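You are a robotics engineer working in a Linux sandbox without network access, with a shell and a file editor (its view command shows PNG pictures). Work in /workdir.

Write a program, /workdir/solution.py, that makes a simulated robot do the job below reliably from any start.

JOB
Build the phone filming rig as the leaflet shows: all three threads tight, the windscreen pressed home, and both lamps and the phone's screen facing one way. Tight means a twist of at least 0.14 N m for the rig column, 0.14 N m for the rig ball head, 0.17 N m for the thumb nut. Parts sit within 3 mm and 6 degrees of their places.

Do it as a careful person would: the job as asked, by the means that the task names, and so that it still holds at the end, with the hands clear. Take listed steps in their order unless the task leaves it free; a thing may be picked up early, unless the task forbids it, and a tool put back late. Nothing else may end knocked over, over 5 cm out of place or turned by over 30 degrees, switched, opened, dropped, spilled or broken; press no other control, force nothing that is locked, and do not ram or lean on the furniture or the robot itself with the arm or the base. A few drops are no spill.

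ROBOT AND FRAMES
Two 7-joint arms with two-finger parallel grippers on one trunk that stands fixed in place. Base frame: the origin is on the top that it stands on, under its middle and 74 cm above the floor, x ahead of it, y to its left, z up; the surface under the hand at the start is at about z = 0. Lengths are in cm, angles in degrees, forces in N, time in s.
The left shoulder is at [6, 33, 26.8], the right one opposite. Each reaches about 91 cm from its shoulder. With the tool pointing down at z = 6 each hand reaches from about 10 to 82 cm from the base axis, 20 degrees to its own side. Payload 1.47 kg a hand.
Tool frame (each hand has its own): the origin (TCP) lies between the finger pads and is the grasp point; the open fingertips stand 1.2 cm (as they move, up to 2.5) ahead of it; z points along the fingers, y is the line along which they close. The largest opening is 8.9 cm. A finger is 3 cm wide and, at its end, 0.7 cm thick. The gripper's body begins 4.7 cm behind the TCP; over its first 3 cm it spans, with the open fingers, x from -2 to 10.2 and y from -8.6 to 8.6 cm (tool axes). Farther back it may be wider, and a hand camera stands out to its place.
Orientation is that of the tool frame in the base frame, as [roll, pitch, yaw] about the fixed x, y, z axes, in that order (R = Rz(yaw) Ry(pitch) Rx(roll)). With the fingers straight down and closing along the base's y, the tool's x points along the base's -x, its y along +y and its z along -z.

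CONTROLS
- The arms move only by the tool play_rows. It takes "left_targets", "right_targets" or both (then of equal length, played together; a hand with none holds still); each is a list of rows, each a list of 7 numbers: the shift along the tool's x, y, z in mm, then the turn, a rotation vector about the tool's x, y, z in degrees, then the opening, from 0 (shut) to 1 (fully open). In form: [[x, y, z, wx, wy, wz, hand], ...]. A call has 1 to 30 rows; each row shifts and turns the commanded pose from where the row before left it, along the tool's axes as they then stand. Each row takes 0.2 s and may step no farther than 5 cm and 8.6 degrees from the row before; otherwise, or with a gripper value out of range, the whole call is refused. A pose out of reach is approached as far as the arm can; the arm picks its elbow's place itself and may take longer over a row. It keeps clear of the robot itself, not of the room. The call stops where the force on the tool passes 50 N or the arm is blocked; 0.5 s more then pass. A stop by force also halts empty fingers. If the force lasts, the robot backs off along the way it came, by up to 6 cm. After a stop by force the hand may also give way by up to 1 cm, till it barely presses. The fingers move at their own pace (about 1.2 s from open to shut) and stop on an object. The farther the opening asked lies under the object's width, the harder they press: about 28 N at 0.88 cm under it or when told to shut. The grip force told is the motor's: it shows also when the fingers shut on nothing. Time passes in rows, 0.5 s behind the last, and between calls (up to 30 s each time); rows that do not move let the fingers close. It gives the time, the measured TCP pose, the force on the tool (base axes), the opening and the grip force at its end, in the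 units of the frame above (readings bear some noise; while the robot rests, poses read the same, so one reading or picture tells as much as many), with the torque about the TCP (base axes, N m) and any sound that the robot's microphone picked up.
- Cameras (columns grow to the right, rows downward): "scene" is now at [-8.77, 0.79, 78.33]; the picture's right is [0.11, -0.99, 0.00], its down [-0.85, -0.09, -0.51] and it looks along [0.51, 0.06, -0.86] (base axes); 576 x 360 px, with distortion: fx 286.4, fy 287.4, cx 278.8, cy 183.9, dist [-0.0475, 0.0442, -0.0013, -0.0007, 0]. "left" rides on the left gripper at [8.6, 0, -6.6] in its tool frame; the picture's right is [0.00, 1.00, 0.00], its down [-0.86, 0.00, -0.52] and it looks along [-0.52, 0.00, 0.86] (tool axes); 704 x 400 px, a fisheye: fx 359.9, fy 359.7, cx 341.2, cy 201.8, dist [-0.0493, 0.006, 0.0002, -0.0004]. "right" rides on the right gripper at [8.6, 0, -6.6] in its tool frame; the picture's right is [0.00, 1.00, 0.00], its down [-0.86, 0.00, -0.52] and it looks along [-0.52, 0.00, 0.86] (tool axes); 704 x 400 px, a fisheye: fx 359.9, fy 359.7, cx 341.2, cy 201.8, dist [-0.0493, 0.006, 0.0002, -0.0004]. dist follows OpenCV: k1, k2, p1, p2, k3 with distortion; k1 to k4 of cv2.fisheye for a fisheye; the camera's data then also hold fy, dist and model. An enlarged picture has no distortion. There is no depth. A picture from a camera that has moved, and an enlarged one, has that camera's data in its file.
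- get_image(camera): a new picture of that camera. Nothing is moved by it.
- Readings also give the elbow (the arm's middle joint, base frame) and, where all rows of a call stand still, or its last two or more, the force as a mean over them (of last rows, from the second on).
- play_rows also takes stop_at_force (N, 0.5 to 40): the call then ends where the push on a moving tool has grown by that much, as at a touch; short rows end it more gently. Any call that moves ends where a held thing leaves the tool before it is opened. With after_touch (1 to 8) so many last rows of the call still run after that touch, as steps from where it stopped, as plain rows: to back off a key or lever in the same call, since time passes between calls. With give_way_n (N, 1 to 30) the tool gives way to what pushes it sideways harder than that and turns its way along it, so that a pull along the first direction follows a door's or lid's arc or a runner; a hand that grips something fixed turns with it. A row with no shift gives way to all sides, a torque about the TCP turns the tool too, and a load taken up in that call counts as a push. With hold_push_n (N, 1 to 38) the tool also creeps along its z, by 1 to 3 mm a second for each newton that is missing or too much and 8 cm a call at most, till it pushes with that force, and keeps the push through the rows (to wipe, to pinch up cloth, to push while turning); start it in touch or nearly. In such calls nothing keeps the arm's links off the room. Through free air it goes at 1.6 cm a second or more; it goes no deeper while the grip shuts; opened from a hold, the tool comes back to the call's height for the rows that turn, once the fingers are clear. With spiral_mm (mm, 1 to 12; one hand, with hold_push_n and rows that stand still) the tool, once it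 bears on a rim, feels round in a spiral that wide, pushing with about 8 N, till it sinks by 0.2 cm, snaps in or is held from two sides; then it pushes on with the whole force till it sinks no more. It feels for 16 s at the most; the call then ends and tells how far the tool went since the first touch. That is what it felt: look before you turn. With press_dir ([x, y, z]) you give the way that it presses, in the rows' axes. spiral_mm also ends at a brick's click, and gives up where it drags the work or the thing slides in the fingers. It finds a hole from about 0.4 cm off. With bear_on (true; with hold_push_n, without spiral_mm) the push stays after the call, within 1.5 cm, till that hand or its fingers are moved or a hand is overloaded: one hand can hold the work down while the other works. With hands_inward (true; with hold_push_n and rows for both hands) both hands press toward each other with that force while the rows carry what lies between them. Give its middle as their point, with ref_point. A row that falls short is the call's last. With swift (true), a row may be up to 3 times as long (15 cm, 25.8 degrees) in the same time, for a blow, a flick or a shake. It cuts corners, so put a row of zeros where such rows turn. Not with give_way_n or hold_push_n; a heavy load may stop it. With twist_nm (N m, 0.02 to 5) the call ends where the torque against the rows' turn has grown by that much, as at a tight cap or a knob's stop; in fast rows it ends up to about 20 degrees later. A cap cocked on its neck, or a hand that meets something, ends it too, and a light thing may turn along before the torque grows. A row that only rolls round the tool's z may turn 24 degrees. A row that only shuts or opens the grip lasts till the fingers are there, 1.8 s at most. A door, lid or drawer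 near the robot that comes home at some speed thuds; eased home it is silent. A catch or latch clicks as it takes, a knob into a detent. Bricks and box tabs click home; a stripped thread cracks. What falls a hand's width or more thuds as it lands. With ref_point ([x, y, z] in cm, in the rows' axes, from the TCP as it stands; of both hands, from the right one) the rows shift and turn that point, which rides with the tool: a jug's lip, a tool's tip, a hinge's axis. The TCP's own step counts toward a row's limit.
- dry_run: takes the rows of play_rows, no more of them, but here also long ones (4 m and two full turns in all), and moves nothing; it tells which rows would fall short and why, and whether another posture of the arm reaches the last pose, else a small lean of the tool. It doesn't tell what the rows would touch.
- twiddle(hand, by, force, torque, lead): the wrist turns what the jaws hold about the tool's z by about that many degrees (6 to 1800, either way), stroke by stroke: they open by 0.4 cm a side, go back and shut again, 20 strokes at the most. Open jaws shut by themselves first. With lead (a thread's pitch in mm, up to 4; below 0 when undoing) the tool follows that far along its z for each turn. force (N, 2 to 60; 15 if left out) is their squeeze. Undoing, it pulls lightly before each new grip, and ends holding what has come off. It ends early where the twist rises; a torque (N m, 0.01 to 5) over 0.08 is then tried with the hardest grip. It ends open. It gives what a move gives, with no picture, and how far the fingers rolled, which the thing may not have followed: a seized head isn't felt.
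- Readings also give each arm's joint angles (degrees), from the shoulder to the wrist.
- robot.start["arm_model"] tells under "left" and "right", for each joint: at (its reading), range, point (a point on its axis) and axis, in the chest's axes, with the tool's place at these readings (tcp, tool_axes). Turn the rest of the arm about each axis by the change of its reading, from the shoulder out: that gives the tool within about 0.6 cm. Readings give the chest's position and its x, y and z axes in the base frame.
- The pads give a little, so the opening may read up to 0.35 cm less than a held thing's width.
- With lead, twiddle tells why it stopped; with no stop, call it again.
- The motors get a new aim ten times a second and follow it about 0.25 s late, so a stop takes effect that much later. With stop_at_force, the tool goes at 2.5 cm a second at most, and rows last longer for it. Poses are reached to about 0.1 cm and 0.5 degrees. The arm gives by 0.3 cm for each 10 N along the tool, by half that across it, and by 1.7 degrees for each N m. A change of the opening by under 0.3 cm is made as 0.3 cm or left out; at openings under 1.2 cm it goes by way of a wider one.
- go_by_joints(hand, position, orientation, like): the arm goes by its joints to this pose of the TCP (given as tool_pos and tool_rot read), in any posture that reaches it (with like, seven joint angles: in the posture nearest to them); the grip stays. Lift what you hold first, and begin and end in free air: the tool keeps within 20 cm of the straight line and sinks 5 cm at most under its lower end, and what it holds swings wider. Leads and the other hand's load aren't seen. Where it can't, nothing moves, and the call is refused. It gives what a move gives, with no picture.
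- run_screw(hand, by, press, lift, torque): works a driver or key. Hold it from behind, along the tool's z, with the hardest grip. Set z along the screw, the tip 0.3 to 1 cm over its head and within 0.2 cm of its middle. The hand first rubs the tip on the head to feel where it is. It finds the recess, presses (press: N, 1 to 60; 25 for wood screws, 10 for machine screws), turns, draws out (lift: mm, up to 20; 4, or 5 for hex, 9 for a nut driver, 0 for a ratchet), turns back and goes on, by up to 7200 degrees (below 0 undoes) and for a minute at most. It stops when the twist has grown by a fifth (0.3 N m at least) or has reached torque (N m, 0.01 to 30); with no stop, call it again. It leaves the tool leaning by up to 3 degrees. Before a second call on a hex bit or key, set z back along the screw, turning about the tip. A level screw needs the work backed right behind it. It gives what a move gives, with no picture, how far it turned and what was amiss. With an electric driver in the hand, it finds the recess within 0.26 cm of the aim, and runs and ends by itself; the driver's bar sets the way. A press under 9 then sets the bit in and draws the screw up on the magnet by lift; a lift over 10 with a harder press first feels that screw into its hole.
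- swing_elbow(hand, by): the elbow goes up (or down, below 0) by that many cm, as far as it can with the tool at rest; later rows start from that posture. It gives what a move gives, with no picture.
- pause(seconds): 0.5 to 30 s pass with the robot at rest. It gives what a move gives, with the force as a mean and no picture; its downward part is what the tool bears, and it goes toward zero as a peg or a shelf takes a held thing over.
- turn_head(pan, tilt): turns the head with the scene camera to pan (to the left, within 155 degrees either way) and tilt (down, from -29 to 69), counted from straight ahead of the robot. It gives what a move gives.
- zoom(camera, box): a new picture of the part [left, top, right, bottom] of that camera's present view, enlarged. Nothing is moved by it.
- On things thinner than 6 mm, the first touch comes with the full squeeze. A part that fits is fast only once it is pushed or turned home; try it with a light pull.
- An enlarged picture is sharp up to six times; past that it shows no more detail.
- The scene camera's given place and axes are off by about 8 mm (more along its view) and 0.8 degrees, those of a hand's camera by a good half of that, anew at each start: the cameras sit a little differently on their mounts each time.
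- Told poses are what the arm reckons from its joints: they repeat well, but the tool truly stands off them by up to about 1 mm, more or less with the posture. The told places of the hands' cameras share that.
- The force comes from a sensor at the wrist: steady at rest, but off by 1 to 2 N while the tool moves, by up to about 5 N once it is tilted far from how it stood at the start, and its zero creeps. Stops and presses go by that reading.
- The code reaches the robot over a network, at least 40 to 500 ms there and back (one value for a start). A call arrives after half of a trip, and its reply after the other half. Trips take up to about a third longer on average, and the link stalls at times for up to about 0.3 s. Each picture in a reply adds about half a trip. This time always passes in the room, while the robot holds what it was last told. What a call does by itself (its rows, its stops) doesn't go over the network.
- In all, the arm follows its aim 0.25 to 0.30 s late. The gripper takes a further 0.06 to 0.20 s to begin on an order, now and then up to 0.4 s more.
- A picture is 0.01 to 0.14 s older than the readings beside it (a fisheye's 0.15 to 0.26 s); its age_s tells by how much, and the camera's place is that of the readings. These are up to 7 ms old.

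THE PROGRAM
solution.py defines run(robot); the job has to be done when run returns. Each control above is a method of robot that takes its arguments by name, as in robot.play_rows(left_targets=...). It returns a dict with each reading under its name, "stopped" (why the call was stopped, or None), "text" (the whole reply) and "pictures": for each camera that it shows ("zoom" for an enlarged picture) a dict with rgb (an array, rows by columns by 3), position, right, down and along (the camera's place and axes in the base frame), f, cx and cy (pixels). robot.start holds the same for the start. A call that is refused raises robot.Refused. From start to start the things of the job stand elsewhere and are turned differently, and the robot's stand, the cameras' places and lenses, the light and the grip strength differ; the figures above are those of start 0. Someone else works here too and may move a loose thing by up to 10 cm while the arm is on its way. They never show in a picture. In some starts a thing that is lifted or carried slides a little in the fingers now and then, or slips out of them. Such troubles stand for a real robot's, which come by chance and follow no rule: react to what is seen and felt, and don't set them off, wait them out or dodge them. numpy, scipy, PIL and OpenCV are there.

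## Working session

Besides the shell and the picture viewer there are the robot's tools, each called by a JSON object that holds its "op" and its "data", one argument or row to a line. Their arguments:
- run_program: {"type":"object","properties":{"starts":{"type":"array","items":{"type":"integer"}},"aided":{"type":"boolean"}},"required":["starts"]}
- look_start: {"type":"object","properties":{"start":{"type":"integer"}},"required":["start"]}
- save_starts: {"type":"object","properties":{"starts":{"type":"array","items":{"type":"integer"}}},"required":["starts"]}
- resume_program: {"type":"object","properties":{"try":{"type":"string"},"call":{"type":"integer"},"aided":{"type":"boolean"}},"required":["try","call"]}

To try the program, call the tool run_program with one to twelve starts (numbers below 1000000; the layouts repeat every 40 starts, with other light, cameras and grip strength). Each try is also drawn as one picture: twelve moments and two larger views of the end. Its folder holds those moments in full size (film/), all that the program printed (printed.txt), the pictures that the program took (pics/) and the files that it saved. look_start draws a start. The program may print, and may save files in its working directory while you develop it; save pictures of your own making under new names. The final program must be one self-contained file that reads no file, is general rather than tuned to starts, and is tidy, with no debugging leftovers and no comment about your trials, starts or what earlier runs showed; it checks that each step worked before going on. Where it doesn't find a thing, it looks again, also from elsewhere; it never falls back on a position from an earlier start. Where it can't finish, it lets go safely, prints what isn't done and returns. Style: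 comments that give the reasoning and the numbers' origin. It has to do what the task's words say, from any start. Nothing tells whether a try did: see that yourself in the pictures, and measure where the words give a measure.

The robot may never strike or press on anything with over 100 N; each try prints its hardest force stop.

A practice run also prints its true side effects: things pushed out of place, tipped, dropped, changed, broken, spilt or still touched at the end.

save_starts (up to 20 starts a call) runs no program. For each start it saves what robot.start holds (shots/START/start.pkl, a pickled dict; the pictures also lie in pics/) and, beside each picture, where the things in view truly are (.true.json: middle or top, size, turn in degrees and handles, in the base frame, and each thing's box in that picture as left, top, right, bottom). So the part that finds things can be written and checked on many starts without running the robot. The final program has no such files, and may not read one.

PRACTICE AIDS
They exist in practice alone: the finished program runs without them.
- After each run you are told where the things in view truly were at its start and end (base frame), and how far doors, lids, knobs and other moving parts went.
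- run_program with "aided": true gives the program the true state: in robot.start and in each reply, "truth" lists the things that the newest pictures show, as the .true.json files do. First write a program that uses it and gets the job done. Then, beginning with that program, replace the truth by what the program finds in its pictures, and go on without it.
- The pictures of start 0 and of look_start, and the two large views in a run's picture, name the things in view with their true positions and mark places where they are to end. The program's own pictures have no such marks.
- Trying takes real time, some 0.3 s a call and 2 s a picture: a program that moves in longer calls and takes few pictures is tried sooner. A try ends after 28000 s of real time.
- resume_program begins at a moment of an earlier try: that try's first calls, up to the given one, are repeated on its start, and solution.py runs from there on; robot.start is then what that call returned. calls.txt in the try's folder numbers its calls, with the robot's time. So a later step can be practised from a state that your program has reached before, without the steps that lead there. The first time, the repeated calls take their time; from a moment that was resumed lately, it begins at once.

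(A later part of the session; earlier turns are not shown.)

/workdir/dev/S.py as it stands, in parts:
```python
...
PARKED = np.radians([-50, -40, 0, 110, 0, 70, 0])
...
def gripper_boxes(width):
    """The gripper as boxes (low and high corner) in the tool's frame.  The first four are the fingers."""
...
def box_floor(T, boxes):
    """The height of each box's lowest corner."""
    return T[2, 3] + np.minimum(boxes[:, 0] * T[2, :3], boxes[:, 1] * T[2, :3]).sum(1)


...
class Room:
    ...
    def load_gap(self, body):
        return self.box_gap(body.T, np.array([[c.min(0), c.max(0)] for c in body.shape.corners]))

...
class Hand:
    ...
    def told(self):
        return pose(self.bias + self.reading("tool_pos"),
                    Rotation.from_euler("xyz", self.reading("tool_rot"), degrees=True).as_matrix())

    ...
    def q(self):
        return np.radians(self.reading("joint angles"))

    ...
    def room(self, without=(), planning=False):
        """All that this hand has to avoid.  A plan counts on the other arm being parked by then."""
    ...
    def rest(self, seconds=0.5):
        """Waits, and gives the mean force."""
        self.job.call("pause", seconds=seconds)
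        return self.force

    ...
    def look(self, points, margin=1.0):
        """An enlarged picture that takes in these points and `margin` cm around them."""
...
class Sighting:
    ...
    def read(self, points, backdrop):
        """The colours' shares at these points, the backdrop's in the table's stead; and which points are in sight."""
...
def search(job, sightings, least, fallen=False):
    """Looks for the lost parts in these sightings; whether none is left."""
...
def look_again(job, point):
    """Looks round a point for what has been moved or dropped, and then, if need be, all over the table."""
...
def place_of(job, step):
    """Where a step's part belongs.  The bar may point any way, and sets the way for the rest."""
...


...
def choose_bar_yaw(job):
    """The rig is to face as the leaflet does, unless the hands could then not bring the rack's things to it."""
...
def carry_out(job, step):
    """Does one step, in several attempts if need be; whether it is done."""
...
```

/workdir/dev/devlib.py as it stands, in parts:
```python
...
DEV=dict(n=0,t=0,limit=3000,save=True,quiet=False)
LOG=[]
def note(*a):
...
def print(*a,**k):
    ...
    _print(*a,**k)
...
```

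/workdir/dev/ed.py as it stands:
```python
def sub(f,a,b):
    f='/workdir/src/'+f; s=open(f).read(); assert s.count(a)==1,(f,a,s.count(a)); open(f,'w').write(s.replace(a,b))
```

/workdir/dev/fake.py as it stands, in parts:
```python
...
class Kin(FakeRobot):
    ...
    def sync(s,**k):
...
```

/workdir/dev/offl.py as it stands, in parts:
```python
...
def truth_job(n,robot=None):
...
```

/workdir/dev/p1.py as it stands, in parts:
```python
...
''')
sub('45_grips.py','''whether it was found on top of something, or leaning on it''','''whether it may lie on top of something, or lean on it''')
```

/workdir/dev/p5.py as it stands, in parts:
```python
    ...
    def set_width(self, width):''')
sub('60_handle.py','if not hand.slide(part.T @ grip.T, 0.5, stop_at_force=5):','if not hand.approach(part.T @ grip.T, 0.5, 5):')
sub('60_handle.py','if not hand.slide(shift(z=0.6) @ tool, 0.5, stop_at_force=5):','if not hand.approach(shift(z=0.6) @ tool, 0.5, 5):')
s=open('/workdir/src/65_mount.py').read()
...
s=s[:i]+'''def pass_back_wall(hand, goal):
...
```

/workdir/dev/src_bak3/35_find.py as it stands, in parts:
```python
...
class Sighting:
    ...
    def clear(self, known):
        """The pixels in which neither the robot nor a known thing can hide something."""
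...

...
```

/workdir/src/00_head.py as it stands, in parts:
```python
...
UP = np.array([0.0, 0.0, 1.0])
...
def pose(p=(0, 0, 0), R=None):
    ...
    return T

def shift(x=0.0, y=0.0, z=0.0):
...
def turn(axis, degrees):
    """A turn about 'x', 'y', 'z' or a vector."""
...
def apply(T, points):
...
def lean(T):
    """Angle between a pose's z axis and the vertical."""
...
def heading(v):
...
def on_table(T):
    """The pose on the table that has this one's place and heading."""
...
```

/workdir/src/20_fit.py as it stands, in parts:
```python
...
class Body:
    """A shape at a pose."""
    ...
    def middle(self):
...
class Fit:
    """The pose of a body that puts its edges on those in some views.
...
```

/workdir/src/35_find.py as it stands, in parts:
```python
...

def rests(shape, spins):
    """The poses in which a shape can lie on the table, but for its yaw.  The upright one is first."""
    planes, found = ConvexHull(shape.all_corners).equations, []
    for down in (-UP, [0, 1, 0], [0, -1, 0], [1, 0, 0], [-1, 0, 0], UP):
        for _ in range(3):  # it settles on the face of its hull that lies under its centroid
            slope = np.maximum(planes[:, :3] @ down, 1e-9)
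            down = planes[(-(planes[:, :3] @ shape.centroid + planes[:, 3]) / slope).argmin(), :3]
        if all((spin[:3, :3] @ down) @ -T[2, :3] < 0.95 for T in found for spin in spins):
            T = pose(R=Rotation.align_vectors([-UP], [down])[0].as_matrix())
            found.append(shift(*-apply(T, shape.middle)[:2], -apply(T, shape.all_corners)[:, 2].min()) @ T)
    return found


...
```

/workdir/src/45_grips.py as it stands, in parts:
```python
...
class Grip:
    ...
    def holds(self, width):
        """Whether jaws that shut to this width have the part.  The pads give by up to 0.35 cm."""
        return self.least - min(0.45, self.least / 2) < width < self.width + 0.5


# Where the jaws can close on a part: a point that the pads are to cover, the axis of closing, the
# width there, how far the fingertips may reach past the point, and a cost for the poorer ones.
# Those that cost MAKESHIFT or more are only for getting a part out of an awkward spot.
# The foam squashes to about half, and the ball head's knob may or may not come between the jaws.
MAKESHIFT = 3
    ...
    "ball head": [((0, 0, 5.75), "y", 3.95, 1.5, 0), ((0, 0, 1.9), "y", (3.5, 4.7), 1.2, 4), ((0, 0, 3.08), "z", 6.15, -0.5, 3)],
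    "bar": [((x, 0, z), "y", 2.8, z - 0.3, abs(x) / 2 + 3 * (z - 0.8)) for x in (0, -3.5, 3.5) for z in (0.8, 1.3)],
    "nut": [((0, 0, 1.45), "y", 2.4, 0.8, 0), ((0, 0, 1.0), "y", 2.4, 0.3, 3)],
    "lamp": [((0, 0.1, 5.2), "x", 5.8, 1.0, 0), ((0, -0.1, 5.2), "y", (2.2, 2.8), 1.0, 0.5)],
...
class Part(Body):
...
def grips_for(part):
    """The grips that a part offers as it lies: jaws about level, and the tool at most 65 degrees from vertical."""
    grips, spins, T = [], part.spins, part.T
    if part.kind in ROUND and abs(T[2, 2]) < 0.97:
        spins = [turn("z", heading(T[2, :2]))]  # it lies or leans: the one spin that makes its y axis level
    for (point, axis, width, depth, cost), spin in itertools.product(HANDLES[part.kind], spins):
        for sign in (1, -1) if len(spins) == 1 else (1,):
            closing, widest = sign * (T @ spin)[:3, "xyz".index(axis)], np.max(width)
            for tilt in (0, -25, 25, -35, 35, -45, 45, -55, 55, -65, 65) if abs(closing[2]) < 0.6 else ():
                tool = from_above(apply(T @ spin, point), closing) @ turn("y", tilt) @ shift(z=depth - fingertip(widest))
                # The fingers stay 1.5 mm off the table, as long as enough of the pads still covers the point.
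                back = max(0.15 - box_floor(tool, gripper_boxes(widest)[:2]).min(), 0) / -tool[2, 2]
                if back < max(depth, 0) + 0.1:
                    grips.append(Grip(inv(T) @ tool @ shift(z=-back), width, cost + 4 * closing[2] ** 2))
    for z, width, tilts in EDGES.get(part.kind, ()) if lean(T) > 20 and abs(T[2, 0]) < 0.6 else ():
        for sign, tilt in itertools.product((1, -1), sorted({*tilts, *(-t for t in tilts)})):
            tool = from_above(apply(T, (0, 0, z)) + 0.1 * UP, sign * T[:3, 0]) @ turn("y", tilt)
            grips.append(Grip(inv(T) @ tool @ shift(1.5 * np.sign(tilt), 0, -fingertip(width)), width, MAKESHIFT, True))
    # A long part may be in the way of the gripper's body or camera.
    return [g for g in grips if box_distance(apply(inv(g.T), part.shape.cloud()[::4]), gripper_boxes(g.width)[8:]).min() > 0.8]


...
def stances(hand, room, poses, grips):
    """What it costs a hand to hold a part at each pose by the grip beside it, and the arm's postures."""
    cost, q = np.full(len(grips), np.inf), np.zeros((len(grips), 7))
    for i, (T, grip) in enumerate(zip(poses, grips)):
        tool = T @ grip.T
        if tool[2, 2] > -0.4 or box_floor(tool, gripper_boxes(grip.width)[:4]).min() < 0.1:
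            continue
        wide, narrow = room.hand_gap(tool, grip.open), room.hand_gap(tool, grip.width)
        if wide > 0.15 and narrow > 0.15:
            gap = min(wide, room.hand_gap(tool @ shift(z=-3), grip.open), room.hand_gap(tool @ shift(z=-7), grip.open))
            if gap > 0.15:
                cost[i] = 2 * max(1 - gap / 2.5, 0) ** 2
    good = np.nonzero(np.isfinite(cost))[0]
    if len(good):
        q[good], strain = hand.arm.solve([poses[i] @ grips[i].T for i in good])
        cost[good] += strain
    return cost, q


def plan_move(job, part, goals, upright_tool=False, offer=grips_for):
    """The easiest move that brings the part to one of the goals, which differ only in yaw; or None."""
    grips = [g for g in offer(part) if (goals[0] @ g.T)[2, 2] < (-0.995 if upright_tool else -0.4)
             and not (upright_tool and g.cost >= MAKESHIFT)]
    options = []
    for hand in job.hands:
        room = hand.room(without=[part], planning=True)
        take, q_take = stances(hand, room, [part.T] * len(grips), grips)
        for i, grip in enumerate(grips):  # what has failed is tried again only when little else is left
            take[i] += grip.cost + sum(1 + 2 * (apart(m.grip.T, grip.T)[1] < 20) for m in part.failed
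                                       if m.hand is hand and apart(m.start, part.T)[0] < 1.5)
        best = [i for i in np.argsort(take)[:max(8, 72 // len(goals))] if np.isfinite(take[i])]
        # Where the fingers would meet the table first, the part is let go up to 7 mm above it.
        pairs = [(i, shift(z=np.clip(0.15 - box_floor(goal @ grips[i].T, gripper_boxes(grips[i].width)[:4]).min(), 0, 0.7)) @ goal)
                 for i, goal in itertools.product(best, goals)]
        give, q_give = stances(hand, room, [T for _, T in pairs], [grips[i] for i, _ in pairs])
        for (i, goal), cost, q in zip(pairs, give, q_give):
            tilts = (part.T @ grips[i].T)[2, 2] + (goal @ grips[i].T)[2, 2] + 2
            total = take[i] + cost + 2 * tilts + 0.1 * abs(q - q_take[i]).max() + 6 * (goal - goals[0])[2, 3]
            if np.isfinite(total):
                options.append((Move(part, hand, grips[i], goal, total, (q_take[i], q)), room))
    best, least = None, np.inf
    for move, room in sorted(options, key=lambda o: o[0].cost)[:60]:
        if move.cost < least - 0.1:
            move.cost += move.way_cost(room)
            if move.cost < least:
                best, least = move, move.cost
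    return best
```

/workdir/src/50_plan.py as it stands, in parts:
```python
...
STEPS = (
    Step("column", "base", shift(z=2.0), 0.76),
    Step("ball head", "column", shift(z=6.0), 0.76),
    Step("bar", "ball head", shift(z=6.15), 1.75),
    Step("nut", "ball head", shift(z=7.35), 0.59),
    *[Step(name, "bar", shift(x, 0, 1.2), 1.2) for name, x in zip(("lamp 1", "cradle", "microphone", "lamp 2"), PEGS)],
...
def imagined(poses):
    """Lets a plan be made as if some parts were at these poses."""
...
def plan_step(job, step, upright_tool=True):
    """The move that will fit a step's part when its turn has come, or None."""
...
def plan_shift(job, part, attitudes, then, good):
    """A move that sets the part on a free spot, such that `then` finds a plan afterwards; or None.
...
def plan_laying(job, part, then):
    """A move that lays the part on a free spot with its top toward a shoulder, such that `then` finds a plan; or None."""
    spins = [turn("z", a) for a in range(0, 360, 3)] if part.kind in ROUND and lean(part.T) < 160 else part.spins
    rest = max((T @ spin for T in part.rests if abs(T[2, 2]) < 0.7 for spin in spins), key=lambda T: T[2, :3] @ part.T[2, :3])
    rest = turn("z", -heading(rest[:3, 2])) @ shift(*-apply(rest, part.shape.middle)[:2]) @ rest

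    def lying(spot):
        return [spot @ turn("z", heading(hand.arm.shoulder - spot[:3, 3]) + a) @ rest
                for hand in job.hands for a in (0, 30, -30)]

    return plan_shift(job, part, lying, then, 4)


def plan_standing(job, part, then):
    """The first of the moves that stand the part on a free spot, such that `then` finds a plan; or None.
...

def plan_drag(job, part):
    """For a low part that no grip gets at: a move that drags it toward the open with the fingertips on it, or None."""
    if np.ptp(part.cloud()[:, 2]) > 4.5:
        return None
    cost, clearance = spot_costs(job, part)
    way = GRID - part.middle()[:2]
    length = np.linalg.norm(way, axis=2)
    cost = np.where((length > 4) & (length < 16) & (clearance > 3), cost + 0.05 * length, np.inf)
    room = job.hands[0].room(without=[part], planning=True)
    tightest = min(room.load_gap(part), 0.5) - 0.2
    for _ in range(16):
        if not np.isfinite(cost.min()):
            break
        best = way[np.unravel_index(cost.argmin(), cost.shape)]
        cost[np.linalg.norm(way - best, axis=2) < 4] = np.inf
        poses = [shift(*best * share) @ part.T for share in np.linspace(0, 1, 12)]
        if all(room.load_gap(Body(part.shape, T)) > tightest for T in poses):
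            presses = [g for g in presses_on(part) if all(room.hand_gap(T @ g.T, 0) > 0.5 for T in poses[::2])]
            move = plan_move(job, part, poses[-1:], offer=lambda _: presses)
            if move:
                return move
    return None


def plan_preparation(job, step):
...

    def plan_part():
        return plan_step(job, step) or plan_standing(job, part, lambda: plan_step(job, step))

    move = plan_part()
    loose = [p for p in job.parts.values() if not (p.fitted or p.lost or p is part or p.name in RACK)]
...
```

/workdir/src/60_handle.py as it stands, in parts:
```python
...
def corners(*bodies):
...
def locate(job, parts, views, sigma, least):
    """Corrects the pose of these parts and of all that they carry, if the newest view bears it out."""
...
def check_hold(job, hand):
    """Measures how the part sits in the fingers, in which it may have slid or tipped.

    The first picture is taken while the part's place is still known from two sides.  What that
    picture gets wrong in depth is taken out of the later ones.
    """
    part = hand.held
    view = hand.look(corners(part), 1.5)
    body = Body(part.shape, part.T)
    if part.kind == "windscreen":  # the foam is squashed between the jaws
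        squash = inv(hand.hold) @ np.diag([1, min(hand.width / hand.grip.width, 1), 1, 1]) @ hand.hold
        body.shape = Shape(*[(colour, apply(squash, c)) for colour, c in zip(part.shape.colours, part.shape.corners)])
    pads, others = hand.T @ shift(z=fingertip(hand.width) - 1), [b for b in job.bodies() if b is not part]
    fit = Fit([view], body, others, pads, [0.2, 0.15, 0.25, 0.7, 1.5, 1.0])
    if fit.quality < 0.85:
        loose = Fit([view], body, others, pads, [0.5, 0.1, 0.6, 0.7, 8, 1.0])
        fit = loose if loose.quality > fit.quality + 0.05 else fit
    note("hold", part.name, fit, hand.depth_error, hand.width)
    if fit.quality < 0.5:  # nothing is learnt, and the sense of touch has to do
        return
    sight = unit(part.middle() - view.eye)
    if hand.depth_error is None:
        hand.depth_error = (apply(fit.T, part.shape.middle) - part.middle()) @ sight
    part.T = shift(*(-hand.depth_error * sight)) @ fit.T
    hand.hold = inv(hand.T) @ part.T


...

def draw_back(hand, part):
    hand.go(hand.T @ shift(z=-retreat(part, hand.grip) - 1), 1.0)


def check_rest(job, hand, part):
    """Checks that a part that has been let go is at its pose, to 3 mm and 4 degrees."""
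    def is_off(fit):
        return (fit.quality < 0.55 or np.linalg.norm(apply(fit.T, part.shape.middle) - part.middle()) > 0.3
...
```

View /workdir/dev/v.png

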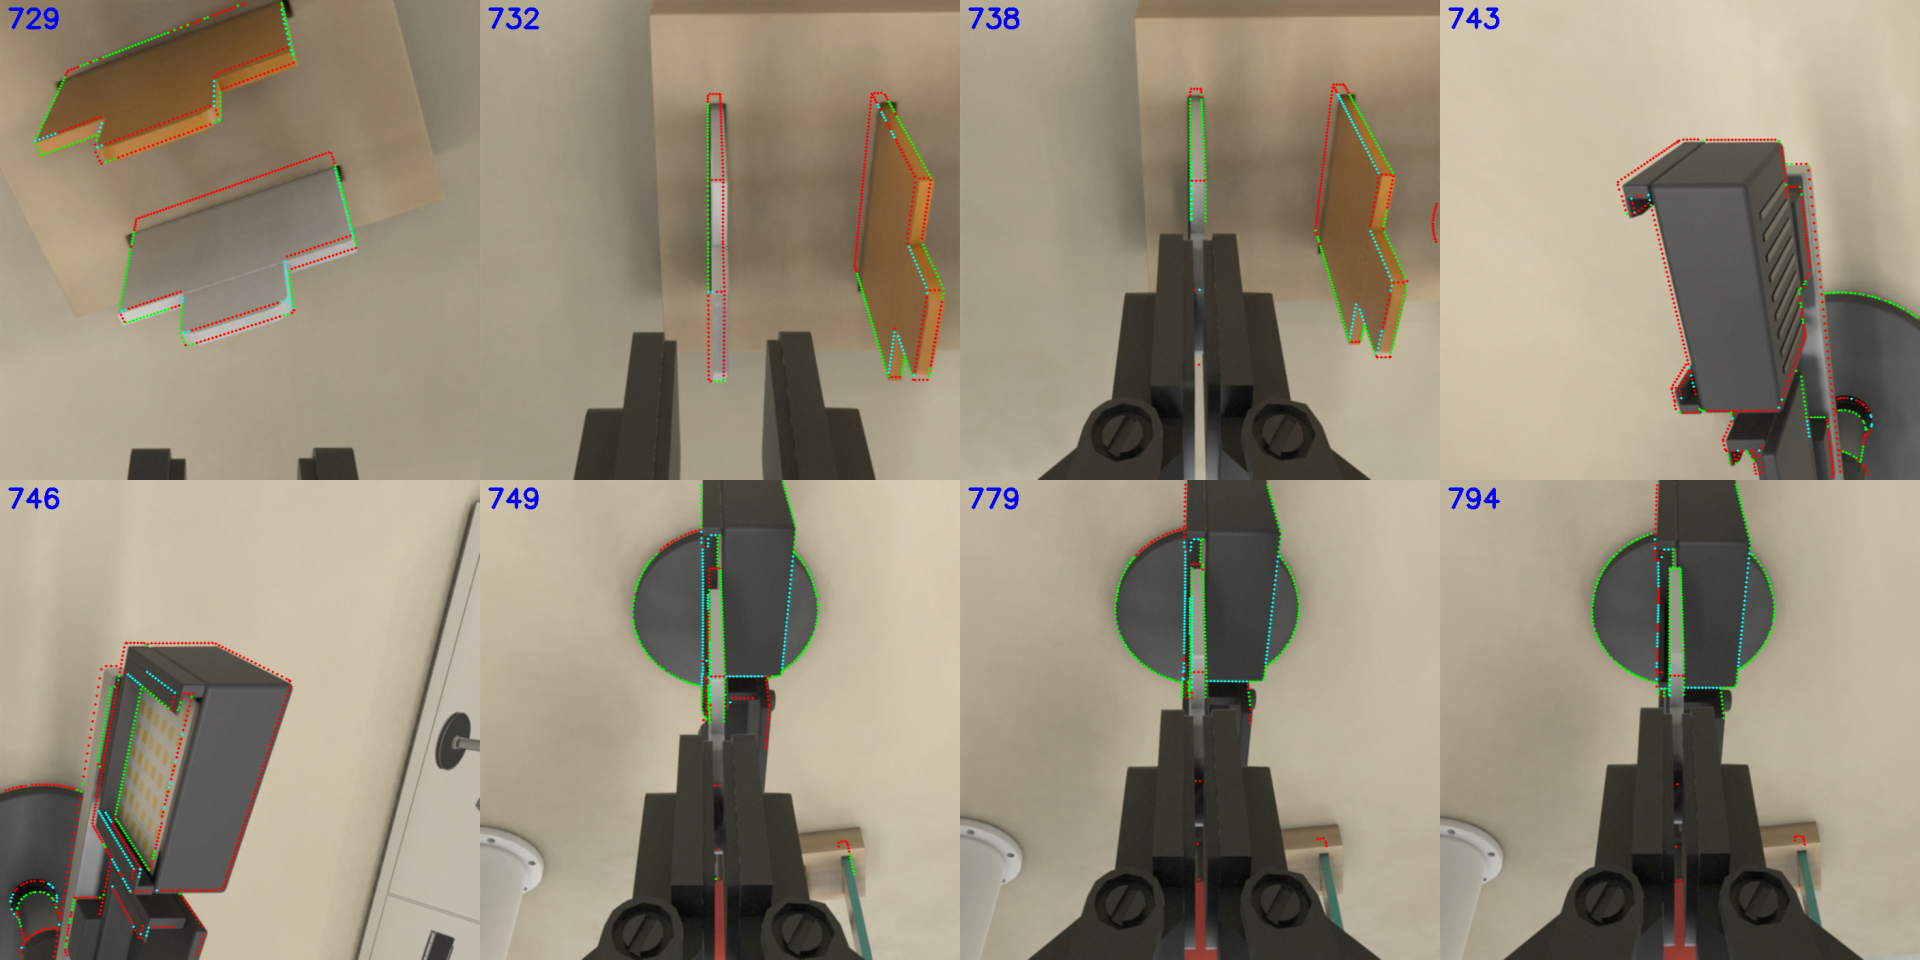

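```bash
cd /workdir && python3 - <<'E'
import glob,re
import numpy as np
rows=[]
for f in sorted(glob.glob('runs/0[2-9]*/log.txt')):
    L=open(f).read().splitlines()
    for i,l in enumerate(L):
        m=re.match(r'\[(\d+) \d+\] hold (.*?) q([\d.]+) n(\d+) \[(.*?)\] (\S+)',l)
        if m:
            v=np.array(m[5].split(),float)
            if abs(v[:3]).max()>0.42 or abs(v[4])>3.2:
                nxt=[x for x in L[i+1:i+14] if ' down ' in x or 'PRINT' in x or ' pull ' in x][:2]
                print(f[5:17],m[1],m[2],m[3],m[4],v,'first' if m[6]=='None' else '','|',[x.split('] ',1)[1][:40] for x in nxt])
print()
import collections
c=collections.Counter()
for f in sorted(glob.glob('runs/0[2-9]*/log.txt')):
    L=open(f).read().splitlines(); k=0
    for l in L:
        if ' FIT ' in l: k=0
        m=re.search(r'\] down (.*) (-?[\d.]+)$',l)
        if m:
            k+=1
            if float(m[2])<0.96: c[m[1].split()[-1] if 'filter' in m[1] else m[1].split()[0],k]+=1
print(sorted(c.items()))
E
```

```text
020_start126 418 lamp 1 0.93 152 [ 0.02  0.    0.31  0.02 -3.97 -0.11]  | ['down lamp 1 0.02']
020_start131 143 column 0.99 110 [-0.05 -0.01  1.4   0.81  0.3  -0.1 ]  | ['pull 7.50']
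020_start131 341 bar 0.95 84 [-0.04 -0.    0.23 -0.08  4.41  0.04]  | ['down bar -0.05']
020_start131 478 lamp 1 0.94 164 [ 0.09 -0.01  0.28  0.16 -3.89 -0.16]  | ['down lamp 1 -0.07']
024_start55/ 225 ball head 0.33 190 [ 0.1   0.21  0.53  0.14 -0.17 -1.08]  | ['PRINT While recovering: something is in ', 'PRINT While recovering: something is in ']
024_start55/ 232 ball head 0.37 180 [-0.05 -0.04  0.65  0.09 -0.02 -0.47]  | ['PRINT While recovering: something is in ', 'PRINT While recovering: something is in ']
024_start55/ 239 ball head 0.39 190 [-0.04  0.14  0.63  0.11 -0.05 -0.53]  | ['PRINT While recovering: something is in ', 'PRINT Not done: ball head, bar, nut, lam']
024_start57/ 251 ball head 0.96 129 [ 0.77 -0.01  0.77 -0.22  6.71 -0.46]  | ['put down [-0.03 -0.02 0. ] [ 1.1 -0.9 -0', 'put down [-0.02 -0.03 0.05] [-1. -0.1 0.']
024_start57/ 367 lamp 1 0.99 190 [ 0.28 -0.    0.36  0.02 -3.34 -0.14]  | ['put down [ 0.06 -0.01 0.1 ] [ 0. -0.5 -0', 'put down [0.06 0.01 0.05] [-0.8 -0.5 0.6']
024_start62/ 249 ball head 0.99 144 [-0.08 -0.56  0.08 -0.02  0.22 -0.09] first | ['put down [0.02 0. 0.09] [-0.1 0. 0. ]', 'PRINT Fitting the ball head: the robot r']
027_start202 475 nut 0.85 86 [  0.75   0.06  -0.72   0.04 -21.22  -0.07] first | ['put down [ 0.12 0.02 -0.33] [-0.4 -0.3 -', 'put down [ 0.05 -0.05 0.12] [ 0.1 -0.2 -']
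027_start202 480 nut 1.00 89 [  0.13  -0.03   0.04   0.07 -18.92   0.  ]  | ['put down [ 0.12 0.02 -0.33] [-0.4 -0.3 -', 'put down [ 0.05 -0.05 0.12] [ 0.1 -0.2 -']
027_start209 256 ball head 0.97 181 [-0.04 -0.    0.43 -0.2   0.58  0.01]  | ['pull 6.10']
027_start209 725 cradle 0.98 48 [ 0.01  0.01  0.45  0.07 -0.06 -0.17]  | ['down cradle -0.02', 'PRINT Fitting the microphone: the microp']
027_start209 864 microphone 0.70 134 [  0.39   0.     1.28   0.07 -11.93  -0.25]  | ['down microphone 0.57', 'down microphone 0.08']
027_start209 885 microphone 0.92 178 [-0.59  0.    0.47  0.04  3.83 -0.28]  | ['down microphone 0.08']
027_start209 949 lamp 2 0.83 297 [-0.13 -0.07  0.71 -0.86  1.48 -0.67]  | ['down lamp 2 0.03']
027_start216 1107 lamp 2 0.95 157 [ 0.07  0.01  0.98  0.11 -9.21  0.03]  | ['down lamp 2 -0.01', 'down windscreen 0.13']
027_start216 1263 white filter 0.90 89 [-0.23  0.05 -1.03 -0.47 16.36  0.36]  | ['down white filter 5.24']
027_start216 1374 white filter 0.83 70 [ 0.54  0.08  0.44 -0.05 -8.69  0.38]  | ['PRINT Fitting the white filter: the whit', 'PRINT While recovering: a pose is out of']
028_start242 513 lamp 2 0.97 160 [ 0.04 -0.    0.11  0.19 -3.27  0.05]  | ['put down [0.06 0.03 0.08] [ 0.1 -0.2 0.4', 'put down [0.01 0.03 0.17] [-0.5 -0.1 0.9']
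028_start255 655 lamp 1 0.94 161 [ 0.05  0.    0.22 -0.06 -3.84  0.33]  | ['down lamp 1 0.01', 'PRINT Fitting the cradle: the cradle sli']
028_start255 805 cradle 0.96 47 [-0.3   0.02  0.79  0.18 -2.02 -0.3 ]  | ['down cradle 0.09']
032_start283 442 bar 0.90 137 [ 0.13  0.01  0.08  0.05 -6.5  -0.31]  | ['down bar 0.24']
032_start294 587 cradle 0.94 82 [-0.02 -0.01  0.43 -0.07 -0.63  0.15]  | ['down cradle -0.04']
032_start309 523 lamp 1 0.97 169 [ 0.06 -0.    0.37  0.14 -4.56  0.01]  | ['down lamp 1 0.00', 'down cradle -0.13']
033_start328 738 white filter 0.92 40 [-0.03  0.01  0.32  0.04  6.68  0.07] first | ['down white filter 4.19']
033_start340 568 cradle 1.00 48 [-0.29  0.01  0.87  0.09 -6.38 -0.29]  | ['down cradle -0.02']
033_start340 654 lamp 2 0.94 160 [ 0.01  0.    0.42  0.1  -5.26  0.03]  | ['down lamp 2 0.05']
033_start346 383 nut 1.00 78 [  0.11   0.09   0.17  -0.02 -13.95  -0.03]  | ['put down [0.04 0.01 0.23] [ 0.6 -0.1 0.3', 'put down [0.08 0.09 0.17] [-0.4 0.1 -0.1']

[(('bar', 1), 25), (('bar', 3), 1), (('cradle', 1), 22), (('filter', 1), 35), (('filter', 2), 1), (('filter', 3), 2), (('filter', 7), 1), (('filter', 16), 1), (('filter', 17), 1), (('lamp', 1), 46), (('lamp', 2), 1), (('microphone', 1), 21), (('microphone', 2), 1), (('microphone', 3), 2), (('phone', 1), 20), (('windscreen', 1), 21)]
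```

```bash
cd /workdir/dev && cat ck2.py e23.py drop.py e22.py; cat offl.py; sed -n 1,200p fake.py
```

```text
"""ck2.py run:ck:n:lost ... -> dev/blob.py ; resume just after call n, with a part lost"""
import sys,base64,zlib,pickle,os,glob
B={}
for a in sys.argv[1:]:
    run,ck,n,lost=a.split(':'); D='/workdir/runs/'+run; d=pickle.load(open(f'{D}/ck_{ck}.pkl','rb')); n=int(n)
    p=pickle.load(open([f for f in sorted(glob.glob(D+'/p[0-9]*.pkl')) if int(f[-8:-4])<=n][-1],'rb'))
    for k,(T,on,l) in d['parts'].items(): d['parts'][k]=(p['parts'].get(k,T),on,k not in p['parts'] or k==lost)
    t=float([l for l in open(D+'/log.txt') if l.startswith(f'[{n} ')][0].split()[1][:-1]); d['n']=n
    C=[l.split() for l in open(D+'/calls.txt') if l[0].isdigit()]; print(a,t,[c for c in C if abs(float(c[1])-t)<=.6])
    B[t]=base64.b64encode(zlib.compress(pickle.dumps(d)))
open('/workdir/dev/blob.py','w').write('BLOBS=%r\n'%B+'''def resume(robot):
    job=restore(robot,BLOBS[min(BLOBS,key=lambda t:abs(t-robot.start['t']))]); job.call('pause',seconds=.5)
    for h in job.hands: h.T=h.told(); h.opening=h.width/FULL_WIDTH
    return job
''')

def run(robot):
    job=resume(robot)
    for p in job.parts.values():
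        if p.lost: recover(job,Trouble('dropped',p.middle()))
    finish(job)

DROPS={}; RNG=np.random.default_rng(0)
_take=take
def take(job,move):
    _take(job,move); part,hand=move.part,move.hand
    if DROPS.get(part.name,0)>0:
        DROPS[part.name]-=1
        if DROPS[part.name]%2: return
        d=unit(unit((move.goal-part.T)[:3,3]*[1,1,0])*RNG.uniform(.3,1.5)+UP); v=RNG.uniform(1.2,2.8); n=6; k=RNG.integers(1,4)
        room=hand.room()
        for i in range(1,n+1):
            T=shift(*(d*v*i))@hand.T
            if min(room.hand_gap(T,hand.grip.open),room.load_gap(Body(part.shape,T@hand.hold)))<1: d=UP; v=1.0
        row=list(hand.T[:3,:3].T@d*v*10)+[0,0,0]
        hand.held=None; part.lost=True; part.T=shift(*(d*v*(k+1)))@part.T
        hand.command('play_rows',**{hand.side+'_targets':[row+[0 if i<k else hand.grip.open/FULL_WIDTH] for i in range(n)]}); hand.opening=hand.grip.open/FULL_WIDTH
        note('DEVDROP',part.name,d,v,k); hand.rest(1)
        raise Trouble(f'the {part.name} was dropped on purpose',part.middle())
def finish(job):
    try: build(job)
    finally:
        let_go_safely(job)
        print('done',len(job.done))

_run=run
def run(robot):
    global RNG
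    RNG=np.random.default_rng(int(abs(sum(robot.start['left_tool_pos'])+sum(robot.start['right_tool_pos']))*100)+SEED)
    for s in STEPS:
        if RNG.random()<PDROP: DROPS[s.part]=1+(s.part in('column','ball head','windscreen') and RNG.random()<.5)
    note('DROPS',DROPS); _run(robot)
SEED=0; PDROP=.45
import sys,glob,os; sys.path.insert(0,'/workdir/dev')
for _f in sorted(glob.glob('/workdir/src/*.py'))+['/workdir/dev/devlib.py']: exec(compile(open(_f).read(),_f,'exec'))
DEV['save']=False
ALL=pickle.load(open('/workdir/dev/allT.pkl','rb'))
class FakeRobot:
    class Refused(Exception): pass
    def __init__(s,n): s.start=pickle.load(open(f'/workdir/shots/{n}/start.pkl','rb'))
def load_ck(f): return restore(FakeRobot(0),base64.b64encode(zlib.compress(open(f,'rb').read())))
NAMES={'cross bar':'bar','video lamp':'lamp','white lamp filter':'white filter','orange lamp filter':'orange filter','phone cradle':'cradle','teal phone':'phone','rig microphone':'microphone','rig column':'column','rig ball head':'ball head','thumb nut':'nut','foam windscreen':'windscreen','weighted rig base':'base'}
def from_truth(job,truth):
    for t in truth:
        if t['name']=='leaflet':
            if t['centre'][0]<85: leaf=Body(LEAFLET,shift(*t['centre'][:2])@turn('z',t['yaw']))
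            continue
        n=NAMES[t['name']]
        if n=='lamp': n='lamp 1' if job.parts['lamp 1'].lost else 'lamp 2'
        p=job.parts[n]; T=pose(t['centre'])@turn('z',t['yaw']+(90 if n=='windscreen' else 0))@turn('x',t['tilt'])@shift(*-p.shape.middle)
        if n=='ball head': T=T@shift(-.45,0,0)
        T[2,3]+=(-apply(T,p.shape.all_corners)[:,2].min()) if n not in RACK else 0
        p.T,p.lost=T,False
    job.fixed=[leaf,Body(EMPTY_RACK,job.parts['orange filter'].T@shift(0,.5,-1.6)),Body(PARTITION,leaf.T@shift(y=12))]
    L=apply(inv(leaf.T),np.dstack([GRID,0*GRID[...,0]])); b=job.parts['base'].T[:2,3]
    job.table=(L[...,1]<11)&(GRID[...,0]>0)&(abs(GRID[...,1]-b[1])<45); job.calibrated=True
    for foot in [np.zeros(3)]+[h.arm.shoulder for h in job.hands]: job.table&=np.linalg.norm(GRID-foot[:2],axis=2)>8
def truth_job(n,robot=None):
    job=Job(robot or FakeRobot(n%40)); from_truth(job,ALL[n%40]); return job
"""kinematic fake: fake.py layouts..."""
import offl
from offl import *
class Kin(FakeRobot):
    def __init__(s,n):
        super().__init__(n); s.r={k:v for k,v in s.start.items() if k not in('pictures',)}; s.arm={h:Arm(s.start,h) for h in('left','right')}; s.r['t']=0; s.job=None; s.bad=[]
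        s.q={h:np.radians(s.r[h+'_joint angles']) for h in s.arm}; s.sync()
    def sync(s,**k):
        for h,a in s.arm.items():
            T=a.forward(s.q[h][None])[0][0]; s.r[h+'_tool_pos']=T[:3,3].tolist(); s.r[h+'_tool_rot']=Rotation.from_matrix(T[:3,:3]).as_euler('xyz',degrees=True).tolist(); s.r[h+'_joint angles']=np.degrees(s.q[h]).tolist()
        return {**s.r,'stopped':None,'text':'',**k}
    def dry_run(s,**k): return dict(text='ok')
    def pause(s,seconds): s.r['t']+=seconds+.3; return s.sync()
    def go_by_joints(s,hand,position,orientation,like):
        T=pose(position,Rotation.from_euler('xyz',orientation,degrees=True).as_matrix()); q,ok=s.arm[hand].descend(T[None],np.radians(like)[None],6)
        o='left' if hand=='right' else 'right'; ob=s.arm[o].balls(s.q[o])
        for u in np.linspace(0,1,12)[1:]:
            qq=s.q[hand]+(q[0]-s.q[hand])*u; TT=s.arm[hand].forward(qq[None])[0][0]
            if min(ball_gap(s.arm[hand].balls(qq)[1:],ob),(box_distance(apply(inv(TT),ob[:,:3]),gripper_boxes(5)).min(1)-ob[:,3]).min())<5: raise s.Refused('other arm')
        s.r['t']+=1.5+abs(q[0]-s.q[hand]).max(); s.q[hand]=q[0]; return s.sync()
    def play_rows(s,**k):
        for h,a in s.arm.items():
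            rows=k.get(h+'_targets')
            if rows:
                T=a.forward(s.q[h][None])[0][0]; q=s.q[h][None]
                for i,r in enumerate(rows):
                    T=T@twist_pose(np.array(r[:6])/ROW_UNITS)
                    if i%6==5 or i==len(rows)-1:
                        q,ok=a.descend(T[None],q,6)
                        if not ok[0]: s.bad.append('short'); note('SHORT',h,T[:3,3],np.degrees(q[0]).round())
                s.q[h]=q[0]; w=rows[-1][6]*FULL_WIDTH; hand=s.job.hands[h=='right']
                s.r[h+'_width']=max(w,s.job.move.grip.width) if s.job.move and s.job.move.hand is hand else w; s.r['t']+=.2*len(rows)+.8
        return s.sync()
class DummyFit:
    def __init__(s,views,body,*a): s.T=body.T; s.quality=s.newest=1.; s.count=0
class DV: pass
def zoom(s,c,h):
    v=DV(); v.gripper=gripper_body(s.T,s.width); v.eye=(s.T@CAMERA)[:3,3]; s.job.robot.r['t']+=1.5; return v
def fasten(job,step,hand,goal):
    p=hand.held
    if p.name in THREADS:
        hand.go(shift(z=1.2)@goal@inv(hand.hold)); wind_back(hand,-170); turn_held(hand,320); wind_back(hand,0)
    else: hand.go(goal@inv(hand.hold))
    open_hand(hand); p.T=goal; draw_back(hand,p)
def fb(job,hand): job.parts['bar'].T=job.parts['bar'].T@turn('z',-8)
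def la(job,p): note('LOOK AGAIN')
offl.Fit=DummyFit; Hand.zoom=zoom; offl.screw_on=offl.press_on=offl.set_in=fasten; offl.find_bar_again=fb; offl.look_again=la
_pd=offl.put_down
def pd(job,hand,goal,q):
    _s=Hand.slide
    def sl(s,g,step=2.,**o): return _s(s,shift(z=.5)@g if o.get('stop_at_force')==2.5 else g,step,**o)
    Hand.slide=sl
    try: _pd(job,hand,goal,q)
    finally: Hand.slide=_s
offl.put_down=pd; offl.check_way_round=lambda *a: None
def dr(job,move):
    hand=move.hand; job.other(hand).park(); hand.set_width(0); tool=shift(z=.7)@move.part.T@move.grip.T; hand.travel(tool@shift(z=-3),move.q[0]); hand.go(tool); hand.go(shift(z=.7)@move.goal@move.grip.T); move.part.T=move.goal; hand.go(hand.T@shift(z=-4)); note('PRINT','drag',lean(hand.T@DOWN))
offl.drag=dr
offl.print=lambda *a: note('PRINT',*a)
def one(n,verbose=False):
    DEV['quiet']=not verbose; DEV['n']=0; LOG.clear(); r=Kin(n); job=r.job=truth_job(n,r); t=time.time()
    for h in job.hands: r.q[h.side]=PARKED.copy()
    job.readings=r.sync()
    for h in job.hands: h.T=h.told()
    choose_bar_yaw(job); build(job)
    let_go_safely(job)
    s=''
    for l in LOG:
        w=l.split('] ',1)[1].split()
        if w[0] in('FIT','SHIFT'):
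            i=[x in('left','right') for x in w].index(True); s+=' %s%s:%s%.1f'%('>' if w[0]=='SHIFT' else '',''.join(x[:3] for x in w[1:i])[:4],w[i][0].upper(),float(w[i+1]))
        elif w[0] in('PRINT','SHORT','REFUSED'):
            m=' {'+' '.join(w[1:]).replace('Fitting the ','').replace('there is ','')[:50]+'}'
            if not s.endswith(m): s+=m
    _print(n,'OK' if len(job.done)==12 else 'FAIL','%.0fs'%(time.time()-t),'yaw%d'%job.bar_yaw,s,flush=True); return job
_print=offl._print
if __name__=='__main__':
    for n in sys.argv[1:]: one(int(n),len(sys.argv)==2 and 'V' in os.environ)
```

```bash
cd /workdir/dev && export OMP_NUM_THREADS=1 OPENBLAS_NUM_THREADS=1 && python3 - <<'E'
from offl import *
print({n:[round(lean(T)) for T in Part(n).rests] for n in ['base']+[s.part for s in STEPS]})
E
python3 - <<'E'
from ed import sub
sub('35_find.py','[-1, 0, 0], UP):','[-1, 0, 0], [0, 1, 1], [0, -1, 1], UP):')
sub('45_grips.py','''    "bar": [((x, 0, z), "y", 2.8, z - 0.3, abs(x) / 2 + 3 * (z - 0.8)) for x in (0, -3.5, 3.5) for z in (0.8, 1.3)],
''','''    "bar": [*[((x, 0, z), "y", 2.8, z - 0.3, abs(x) / 2 + 3 * (z - 0.8)) for x in (0, -3.5, 3.5) for z in (0.8, 1.3)],
            *[((x, y, 0.6), "z", 1.2, 0.5, 3 + abs(x) / 2) for x in (0, -3.5, 3.5) for y in (-0.9, 0.9)],
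            ((0, 0, 0.4), "y", 2.8, 0.5, 3)],
''')
sub('45_grips.py','if abs(closing[2]) < 0.6 else ():','if abs(closing[2]) < 0.7 else ():')
sub('45_grips.py','''        return self.least - min(0.45, self.least / 2) < width < self.width + 0.5
''','''        return self.least - min(0.45, self.least / 2) < width < self.width + 0.5

    def over_table(self, T):
        """How high the fingers are, shut or open, with the part at this pose."""
        return min(box_floor(T @ self.T, gripper_boxes(width)[:4]).min() + spare
                   for width, spare in ((self.width, 0), (self.open, 0.1)))
''')
sub('45_grips.py','box_floor(tool, gripper_boxes(grip.width)[:4]).min() < 0.1:','grip.over_table(T) < 0.1:')
sub('45_grips.py','''        pairs = [(i, shift(z=np.clip(0.15 - box_floor(goal @ grips[i].T, gripper_boxes(grips[i].width)[:4]).min(), 0, 0.7)) @ goal)
''','''        pairs = [(i, shift(z=np.clip(0.15 - grips[i].over_table(goal), 0, 0.7)) @ goal)
''')
sub('50_plan.py','''def plan_drag(job, part):''','''def plan_rolling(job, part, then):
    """A move that rolls the bar toward its underside and past the point where it tips by itself; or None.

    From its side that is 30 degrees, and from its pegs 12.  The fingers must not end up under it.
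    """
    def afterwards():
        with imagined({part: on_table(part.T)}):
            return then()

    for angle in (50, 90) if lean(part.T) < 160 else (155, -155):
        rolled = settled(part.shape, turn("x", math.copysign(1, part.T[2, 1]) * angle))
        move = plan_shift(job, part, lambda spot: [spot @ turn("z", a) @ rolled for a in range(0, 360, 20)], afterwards, 9)
        if move:
            return move
    return None


def plan_drag(job, part):''')
sub('50_plan.py','''    def plan_part():
        return plan_step(job, step) or plan_standing(job, part, lambda: plan_step(job, step))
''','''    def plan_part():
        set_right = plan_rolling if part.kind == "bar" and lean(part.T) > 40 else plan_standing
        return plan_step(job, step) or set_right(job, part, lambda: plan_step(job, step))
''')
sub('35_find.py','''def rests(shape, spins):''','''def settled(shape, T):
    """A turned shape's pose with its middle over the origin and its lowest point on the table."""
    return shift(*-apply(T, shape.middle)[:2], -apply(T, shape.all_corners)[:, 2].min()) @ T


def rests(shape, spins):''')
sub('35_find.py','''            T = pose(R=Rotation.align_vectors([-UP], [down])[0].as_matrix())
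            found.append(shift(*-apply(T, shape.middle)[:2], -apply(T, shape.all_corners)[:, 2].min()) @ T)
''','''            found.append(settled(shape, pose(R=Rotation.align_vectors([-UP], [down])[0].as_matrix())))
''')
sub('50_plan.py','''    rest = turn("z", -heading(rest[:3, 2])) @ shift(*-apply(rest, part.shape.middle)[:2]) @ rest
''','''    rest = settled(part.shape, turn("z", -heading(rest[:3, 2])) @ rest)
''')
sub('60_handle.py','''    draw_back(hand, part)
    locate(job, [part], [hand.look(corners(part), 1.5)], (0.3, 0.1, 0.5, 3), 0.55)
''','''    draw_back(hand, part)
    if part.kind == "bar" and lean(goal) > 20:  # it has rolled on by itself
        part.lost = True
        look_again(job, part.middle())
    else:
        locate(job, [part], [hand.look(corners(part), 1.5)], (0.3, 0.1, 0.5, 3), 0.55)
''')
sub('60_handle.py','''    fit = Fit([view], body, others, pads, [0.2, 0.15, 0.25, 0.7, 1.5, 1.0])
    if fit.quality < 0.85:
        loose = Fit([view], body, others, pads, [0.5, 0.1, 0.6, 0.7, 8, 1.0])
''','''    # A filter that is held by its faces is seen edge on, which hides any tipping; but it hangs plumb under its tab.
    tips = (0.5, 0.5) if part.kind == "filter" and not hand.grip.by_edges else (1.5, 8)
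    fit = Fit([view], body, others, pads, [0.2, 0.15, 0.25, 0.7, tips[0], 1.0])
    if fit.quality < 0.85:
        loose = Fit([view], body, others, pads, [0.5, 0.1, 0.6, 0.7, tips[1], 1.0])
''')
E
python3 - <<'E'
from offl import *
print({n:[round(lean(T)) for T in Part(n).rests] for n in ['base']+[s.part for s in STEPS]})
E
```

```text
{'base': [0, 90, 90, 90, 90, 180], 'column': [0, 90, 180], 'ball head': [0, 88, 180], 'bar': [0, 90, 90, 180], 'nut': [0, 90, 180], 'lamp 1': [0, 91, 90, 90, 90, 180], 'cradle': [0, 94, 98, 90, 90], 'microphone': [0, 94, 180], 'lamp 2': [0, 91, 90, 90, 90, 180], 'windscreen': [0, 90, 180], 'white filter': [0, 90, 90], 'phone': [0, 90, 90, 90, 90], 'orange filter': [0, 90, 90]}
{'base': [0, 90, 90, 90, 90, 170, 170], 'column': [0, 90, 180], 'ball head': [0, 88, 180], 'bar': [0, 90, 90, 130, 180], 'nut': [0, 90, 180], 'lamp 1': [0, 91, 90, 90, 90, 180], 'cradle': [0, 94, 98, 90, 90], 'microphone': [0, 94, 180], 'lamp 2': [0, 91, 90, 90, 90, 180], 'windscreen': [0, 90, 180], 'white filter': [0, 90, 90], 'phone': [0, 90, 90, 90, 90], 'orange filter': [0, 90, 90]}
```

```bash
cd /workdir/dev && export OMP_NUM_THREADS=1 OPENBLAS_NUM_THREADS=1 && cat > t40.py <<'E'
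from fake import *
def la(job,p):
    b=job.parts['bar']
    if b.lost:
        l=lean(b.T); new=0 if l<60 else 90 if l<100 else 130; s=np.sign(b.T[2,1])
        b.T=shift(*b.middle()[:2])@turn('z',heading(b.T[:3,0]))@settled(b.shape,turn('x',s*new)); b.lost=False; note('PRINT','rolled',round(l),new)
offl.look_again=la
for n in map(int,sys.argv[1:]):
  for ang in (90,-130,180):
    rng=np.random.default_rng(n+ang+200); DEV['quiet']=True; DEV['n']=0; LOG.clear(); r=Kin(n); job=r.job=truth_job(n,r); t=time.time()
    for h in job.hands: r.q[h.side]=PARKED.copy()
    job.readings=r.sync()
    for h in job.hands: h.T=h.told()
    choose_bar_yaw(job)
    for s in STEPS[:2]: p=job.parts[s.part]; p.T=place_of(job,s); p.on=job.parts[s.on]; job.done.append(s.part)
    b=job.parts['bar']; room=job.hands[0].room(without=[b],planning=True)
    while True:
        T=shift(rng.uniform(15,55),rng.uniform(-30,40))@turn('z',rng.uniform(0,360))@settled(b.shape,turn('x',ang))
        if room.load_gap(Body(b.shape,T))>.3: break
    b.T=T; ok=carry_out(job,STEPS[2])
    print(n,ang,T[:2,3].round(),round(heading(T[:3,0])),ok,'%.0fs'%(time.time()-t),' | '.join(' '.join(l.split()[2:6]) for l in LOG if ('bar' in l or 'PRINT' in l or 'SHORT' in l) and 'measure' not in l and 'hold' not in l),flush=True)
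E
(timeout 550 python3 t40.py 25 3 7 11 > fa.txt & timeout 550 python3 t40.py 0 5 9 23 > fb.txt; wait; cat fa.txt fb.txt)
```

```text
25 90 [45. 31.] 115 True 15s SHIFT bar left 5.48 | PRINT rolled 50 0 | FIT bar left 1.27
25 -130 [21. 24.] -75 True 17s SHIFT bar left 7.89 | PRINT rolled 50 0 | FIT bar right 1.79
25 180 [16. 10.] -42 True 33s SHIFT bar right 1.88 | PRINT rolled 155 130 | SHIFT bar right 0.03 | PRINT drag 0.00 | SHIFT bar left 11.48 | PRINT rolled 50 0 | FIT bar right 1.28
3 90 [42. 29.] 107 True 29s SHIFT bar left 5.42 | PRINT rolled 50 0 | FIT bar left 1.30
3 -130 [34. 21.] 42 True 94s SHIFT bar right 0.03 | PRINT drag 0.00 | SHIFT bar left 11.59 | PRINT rolled 50 0 | FIT bar right 1.30
3 180 [18. 13.] -157 False 299s SHIFT bar right 2.07 | PRINT rolled 155 130 | SHIFT bar right 0.03 | PRINT drag 0.00 | SHIFT bar right 0.03 | PRINT drag 0.00 | SHIFT bar right 0.03 | PRINT drag 0.00 | PRINT Fitting the bar: | SHIFT bar right 0.03 | PRINT drag 0.00 | SHIFT bar right 0.03 | PRINT drag 0.00 | SHIFT bar right 0.03 | PRINT drag 0.00 | SHIFT bar right 0.03 | PRINT drag 0.00 | PRINT Fitting the bar: | SHIFT bar right 0.03 | PRINT drag 0.00 | SHIFT bar right 0.03 | PRINT drag 0.00 | SHIFT bar right 0.03 | PRINT drag 0.00 | SHIFT bar right 0.03 | PRINT drag 0.00 | PRINT Fitting the bar: | SHIFT bar right 0.03 | PRINT drag 0.00 | SHIFT bar right 0.03 | PRINT drag 0.00 | SHIFT bar right 0.03 | PRINT drag 0.00 | SHIFT bar right 0.03 | PRINT drag 0.00 | PRINT Fitting the bar:
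7 90 [ 17. -11.] 108 True 13s SHIFT bar right 8.00 | PRINT rolled 50 0 | FIT bar right 1.35
7 -130 [ 31. -29.] 166 True 15s SHIFT bar right 9.67 | PRINT rolled 50 0 | FIT bar right 1.55
7 180 [50. 27.] 89 True 15s SHIFT bar left 2.24 | PRINT rolled 155 130 | SHIFT bar left 7.91 | PRINT rolled 50 0 | FIT bar left 1.37
0 90 [ 21. -16.] -47 True 16s SHIFT bar left 7.54 | PRINT rolled 50 0 | FIT bar left 1.26
0 -130 [ 22. -30.] -78 True 17s SHIFT bar right 10.32 | PRINT rolled 50 0 | FIT bar left 1.29
0 180 [ 24. -28.] -121 True 21s SHIFT bar left 5.23 | PRINT rolled 155 130 | SHIFT bar left 11.77 | PRINT rolled 50 0 | FIT bar left 1.26
5 90 [32. 37.] 149 True 28s SHIFT bar left 7.03 | PRINT rolled 50 0 | FIT bar left 1.82
5 -130 [41. 35.] -89 True 28s SHIFT bar left 7.57 | PRINT rolled 50 0 | FIT bar left 1.35
5 180 [50. 37.] -76 True 40s SHIFT bar left 1.93 | PRINT rolled 155 130 | SHIFT bar left 8.93 | PRINT rolled 50 0 | FIT bar left 1.29
9 90 [44. 13.] -178 True 18s SHIFT bar left 7.58 | PRINT rolled 50 0 | FIT bar right 1.36
9 -130 [25. 36.] -90 True 21s SHIFT bar left 7.51 | PRINT rolled 50 0 | FIT bar right 1.26
9 180 [15.  7.] 151 True 28s SHIFT bar right 2.15 | PRINT rolled 155 130 | SHIFT bar right 0.03 | PRINT drag 0.00 | SHIFT bar left 11.48 | PRINT rolled 50 0 | FIT bar right 1.23
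23 90 [30. 12.] 117 True 12s SHIFT bar right 5.30 | PRINT rolled 50 0 | FIT bar right 1.32
23 -130 [33. 16.] 20 True 14s SHIFT bar left 10.27 | PRINT rolled 50 0 | FIT bar right 1.26
23 180 [22. 36.] 100 False 291s SHIFT bar right 8.98 | PRINT rolled 155 130 | SHIFT bar right 0.03 | PRINT drag 0.00 | SHIFT bar right 0.03 | PRINT drag 0.00 | SHIFT bar right 0.02 | PRINT drag 0.00 | PRINT Fitting the bar: | SHIFT bar right 0.02 | PRINT drag 0.00 | SHIFT bar right 0.02 | PRINT drag 0.00 | SHIFT bar right 0.02 | PRINT drag 0.00 | SHIFT bar right 0.02 | PRINT drag 0.00 | PRINT Fitting the bar: | SHIFT bar right 0.02 | PRINT drag 0.00 | SHIFT bar right 0.02 | PRINT drag 0.00 | SHIFT bar right 0.02 | PRINT drag 0.00 | SHIFT bar right 0.02 | PRINT drag 0.00 | PRINT Fitting the bar: | SHIFT bar right 0.02 | PRINT drag 0.00 | SHIFT bar right 0.02 | PRINT drag 0.00 | SHIFT bar right 0.02 | PRINT drag 0.00 | SHIFT bar right 0.02 | PRINT drag 0.00 | PRINT Fitting the bar:
```

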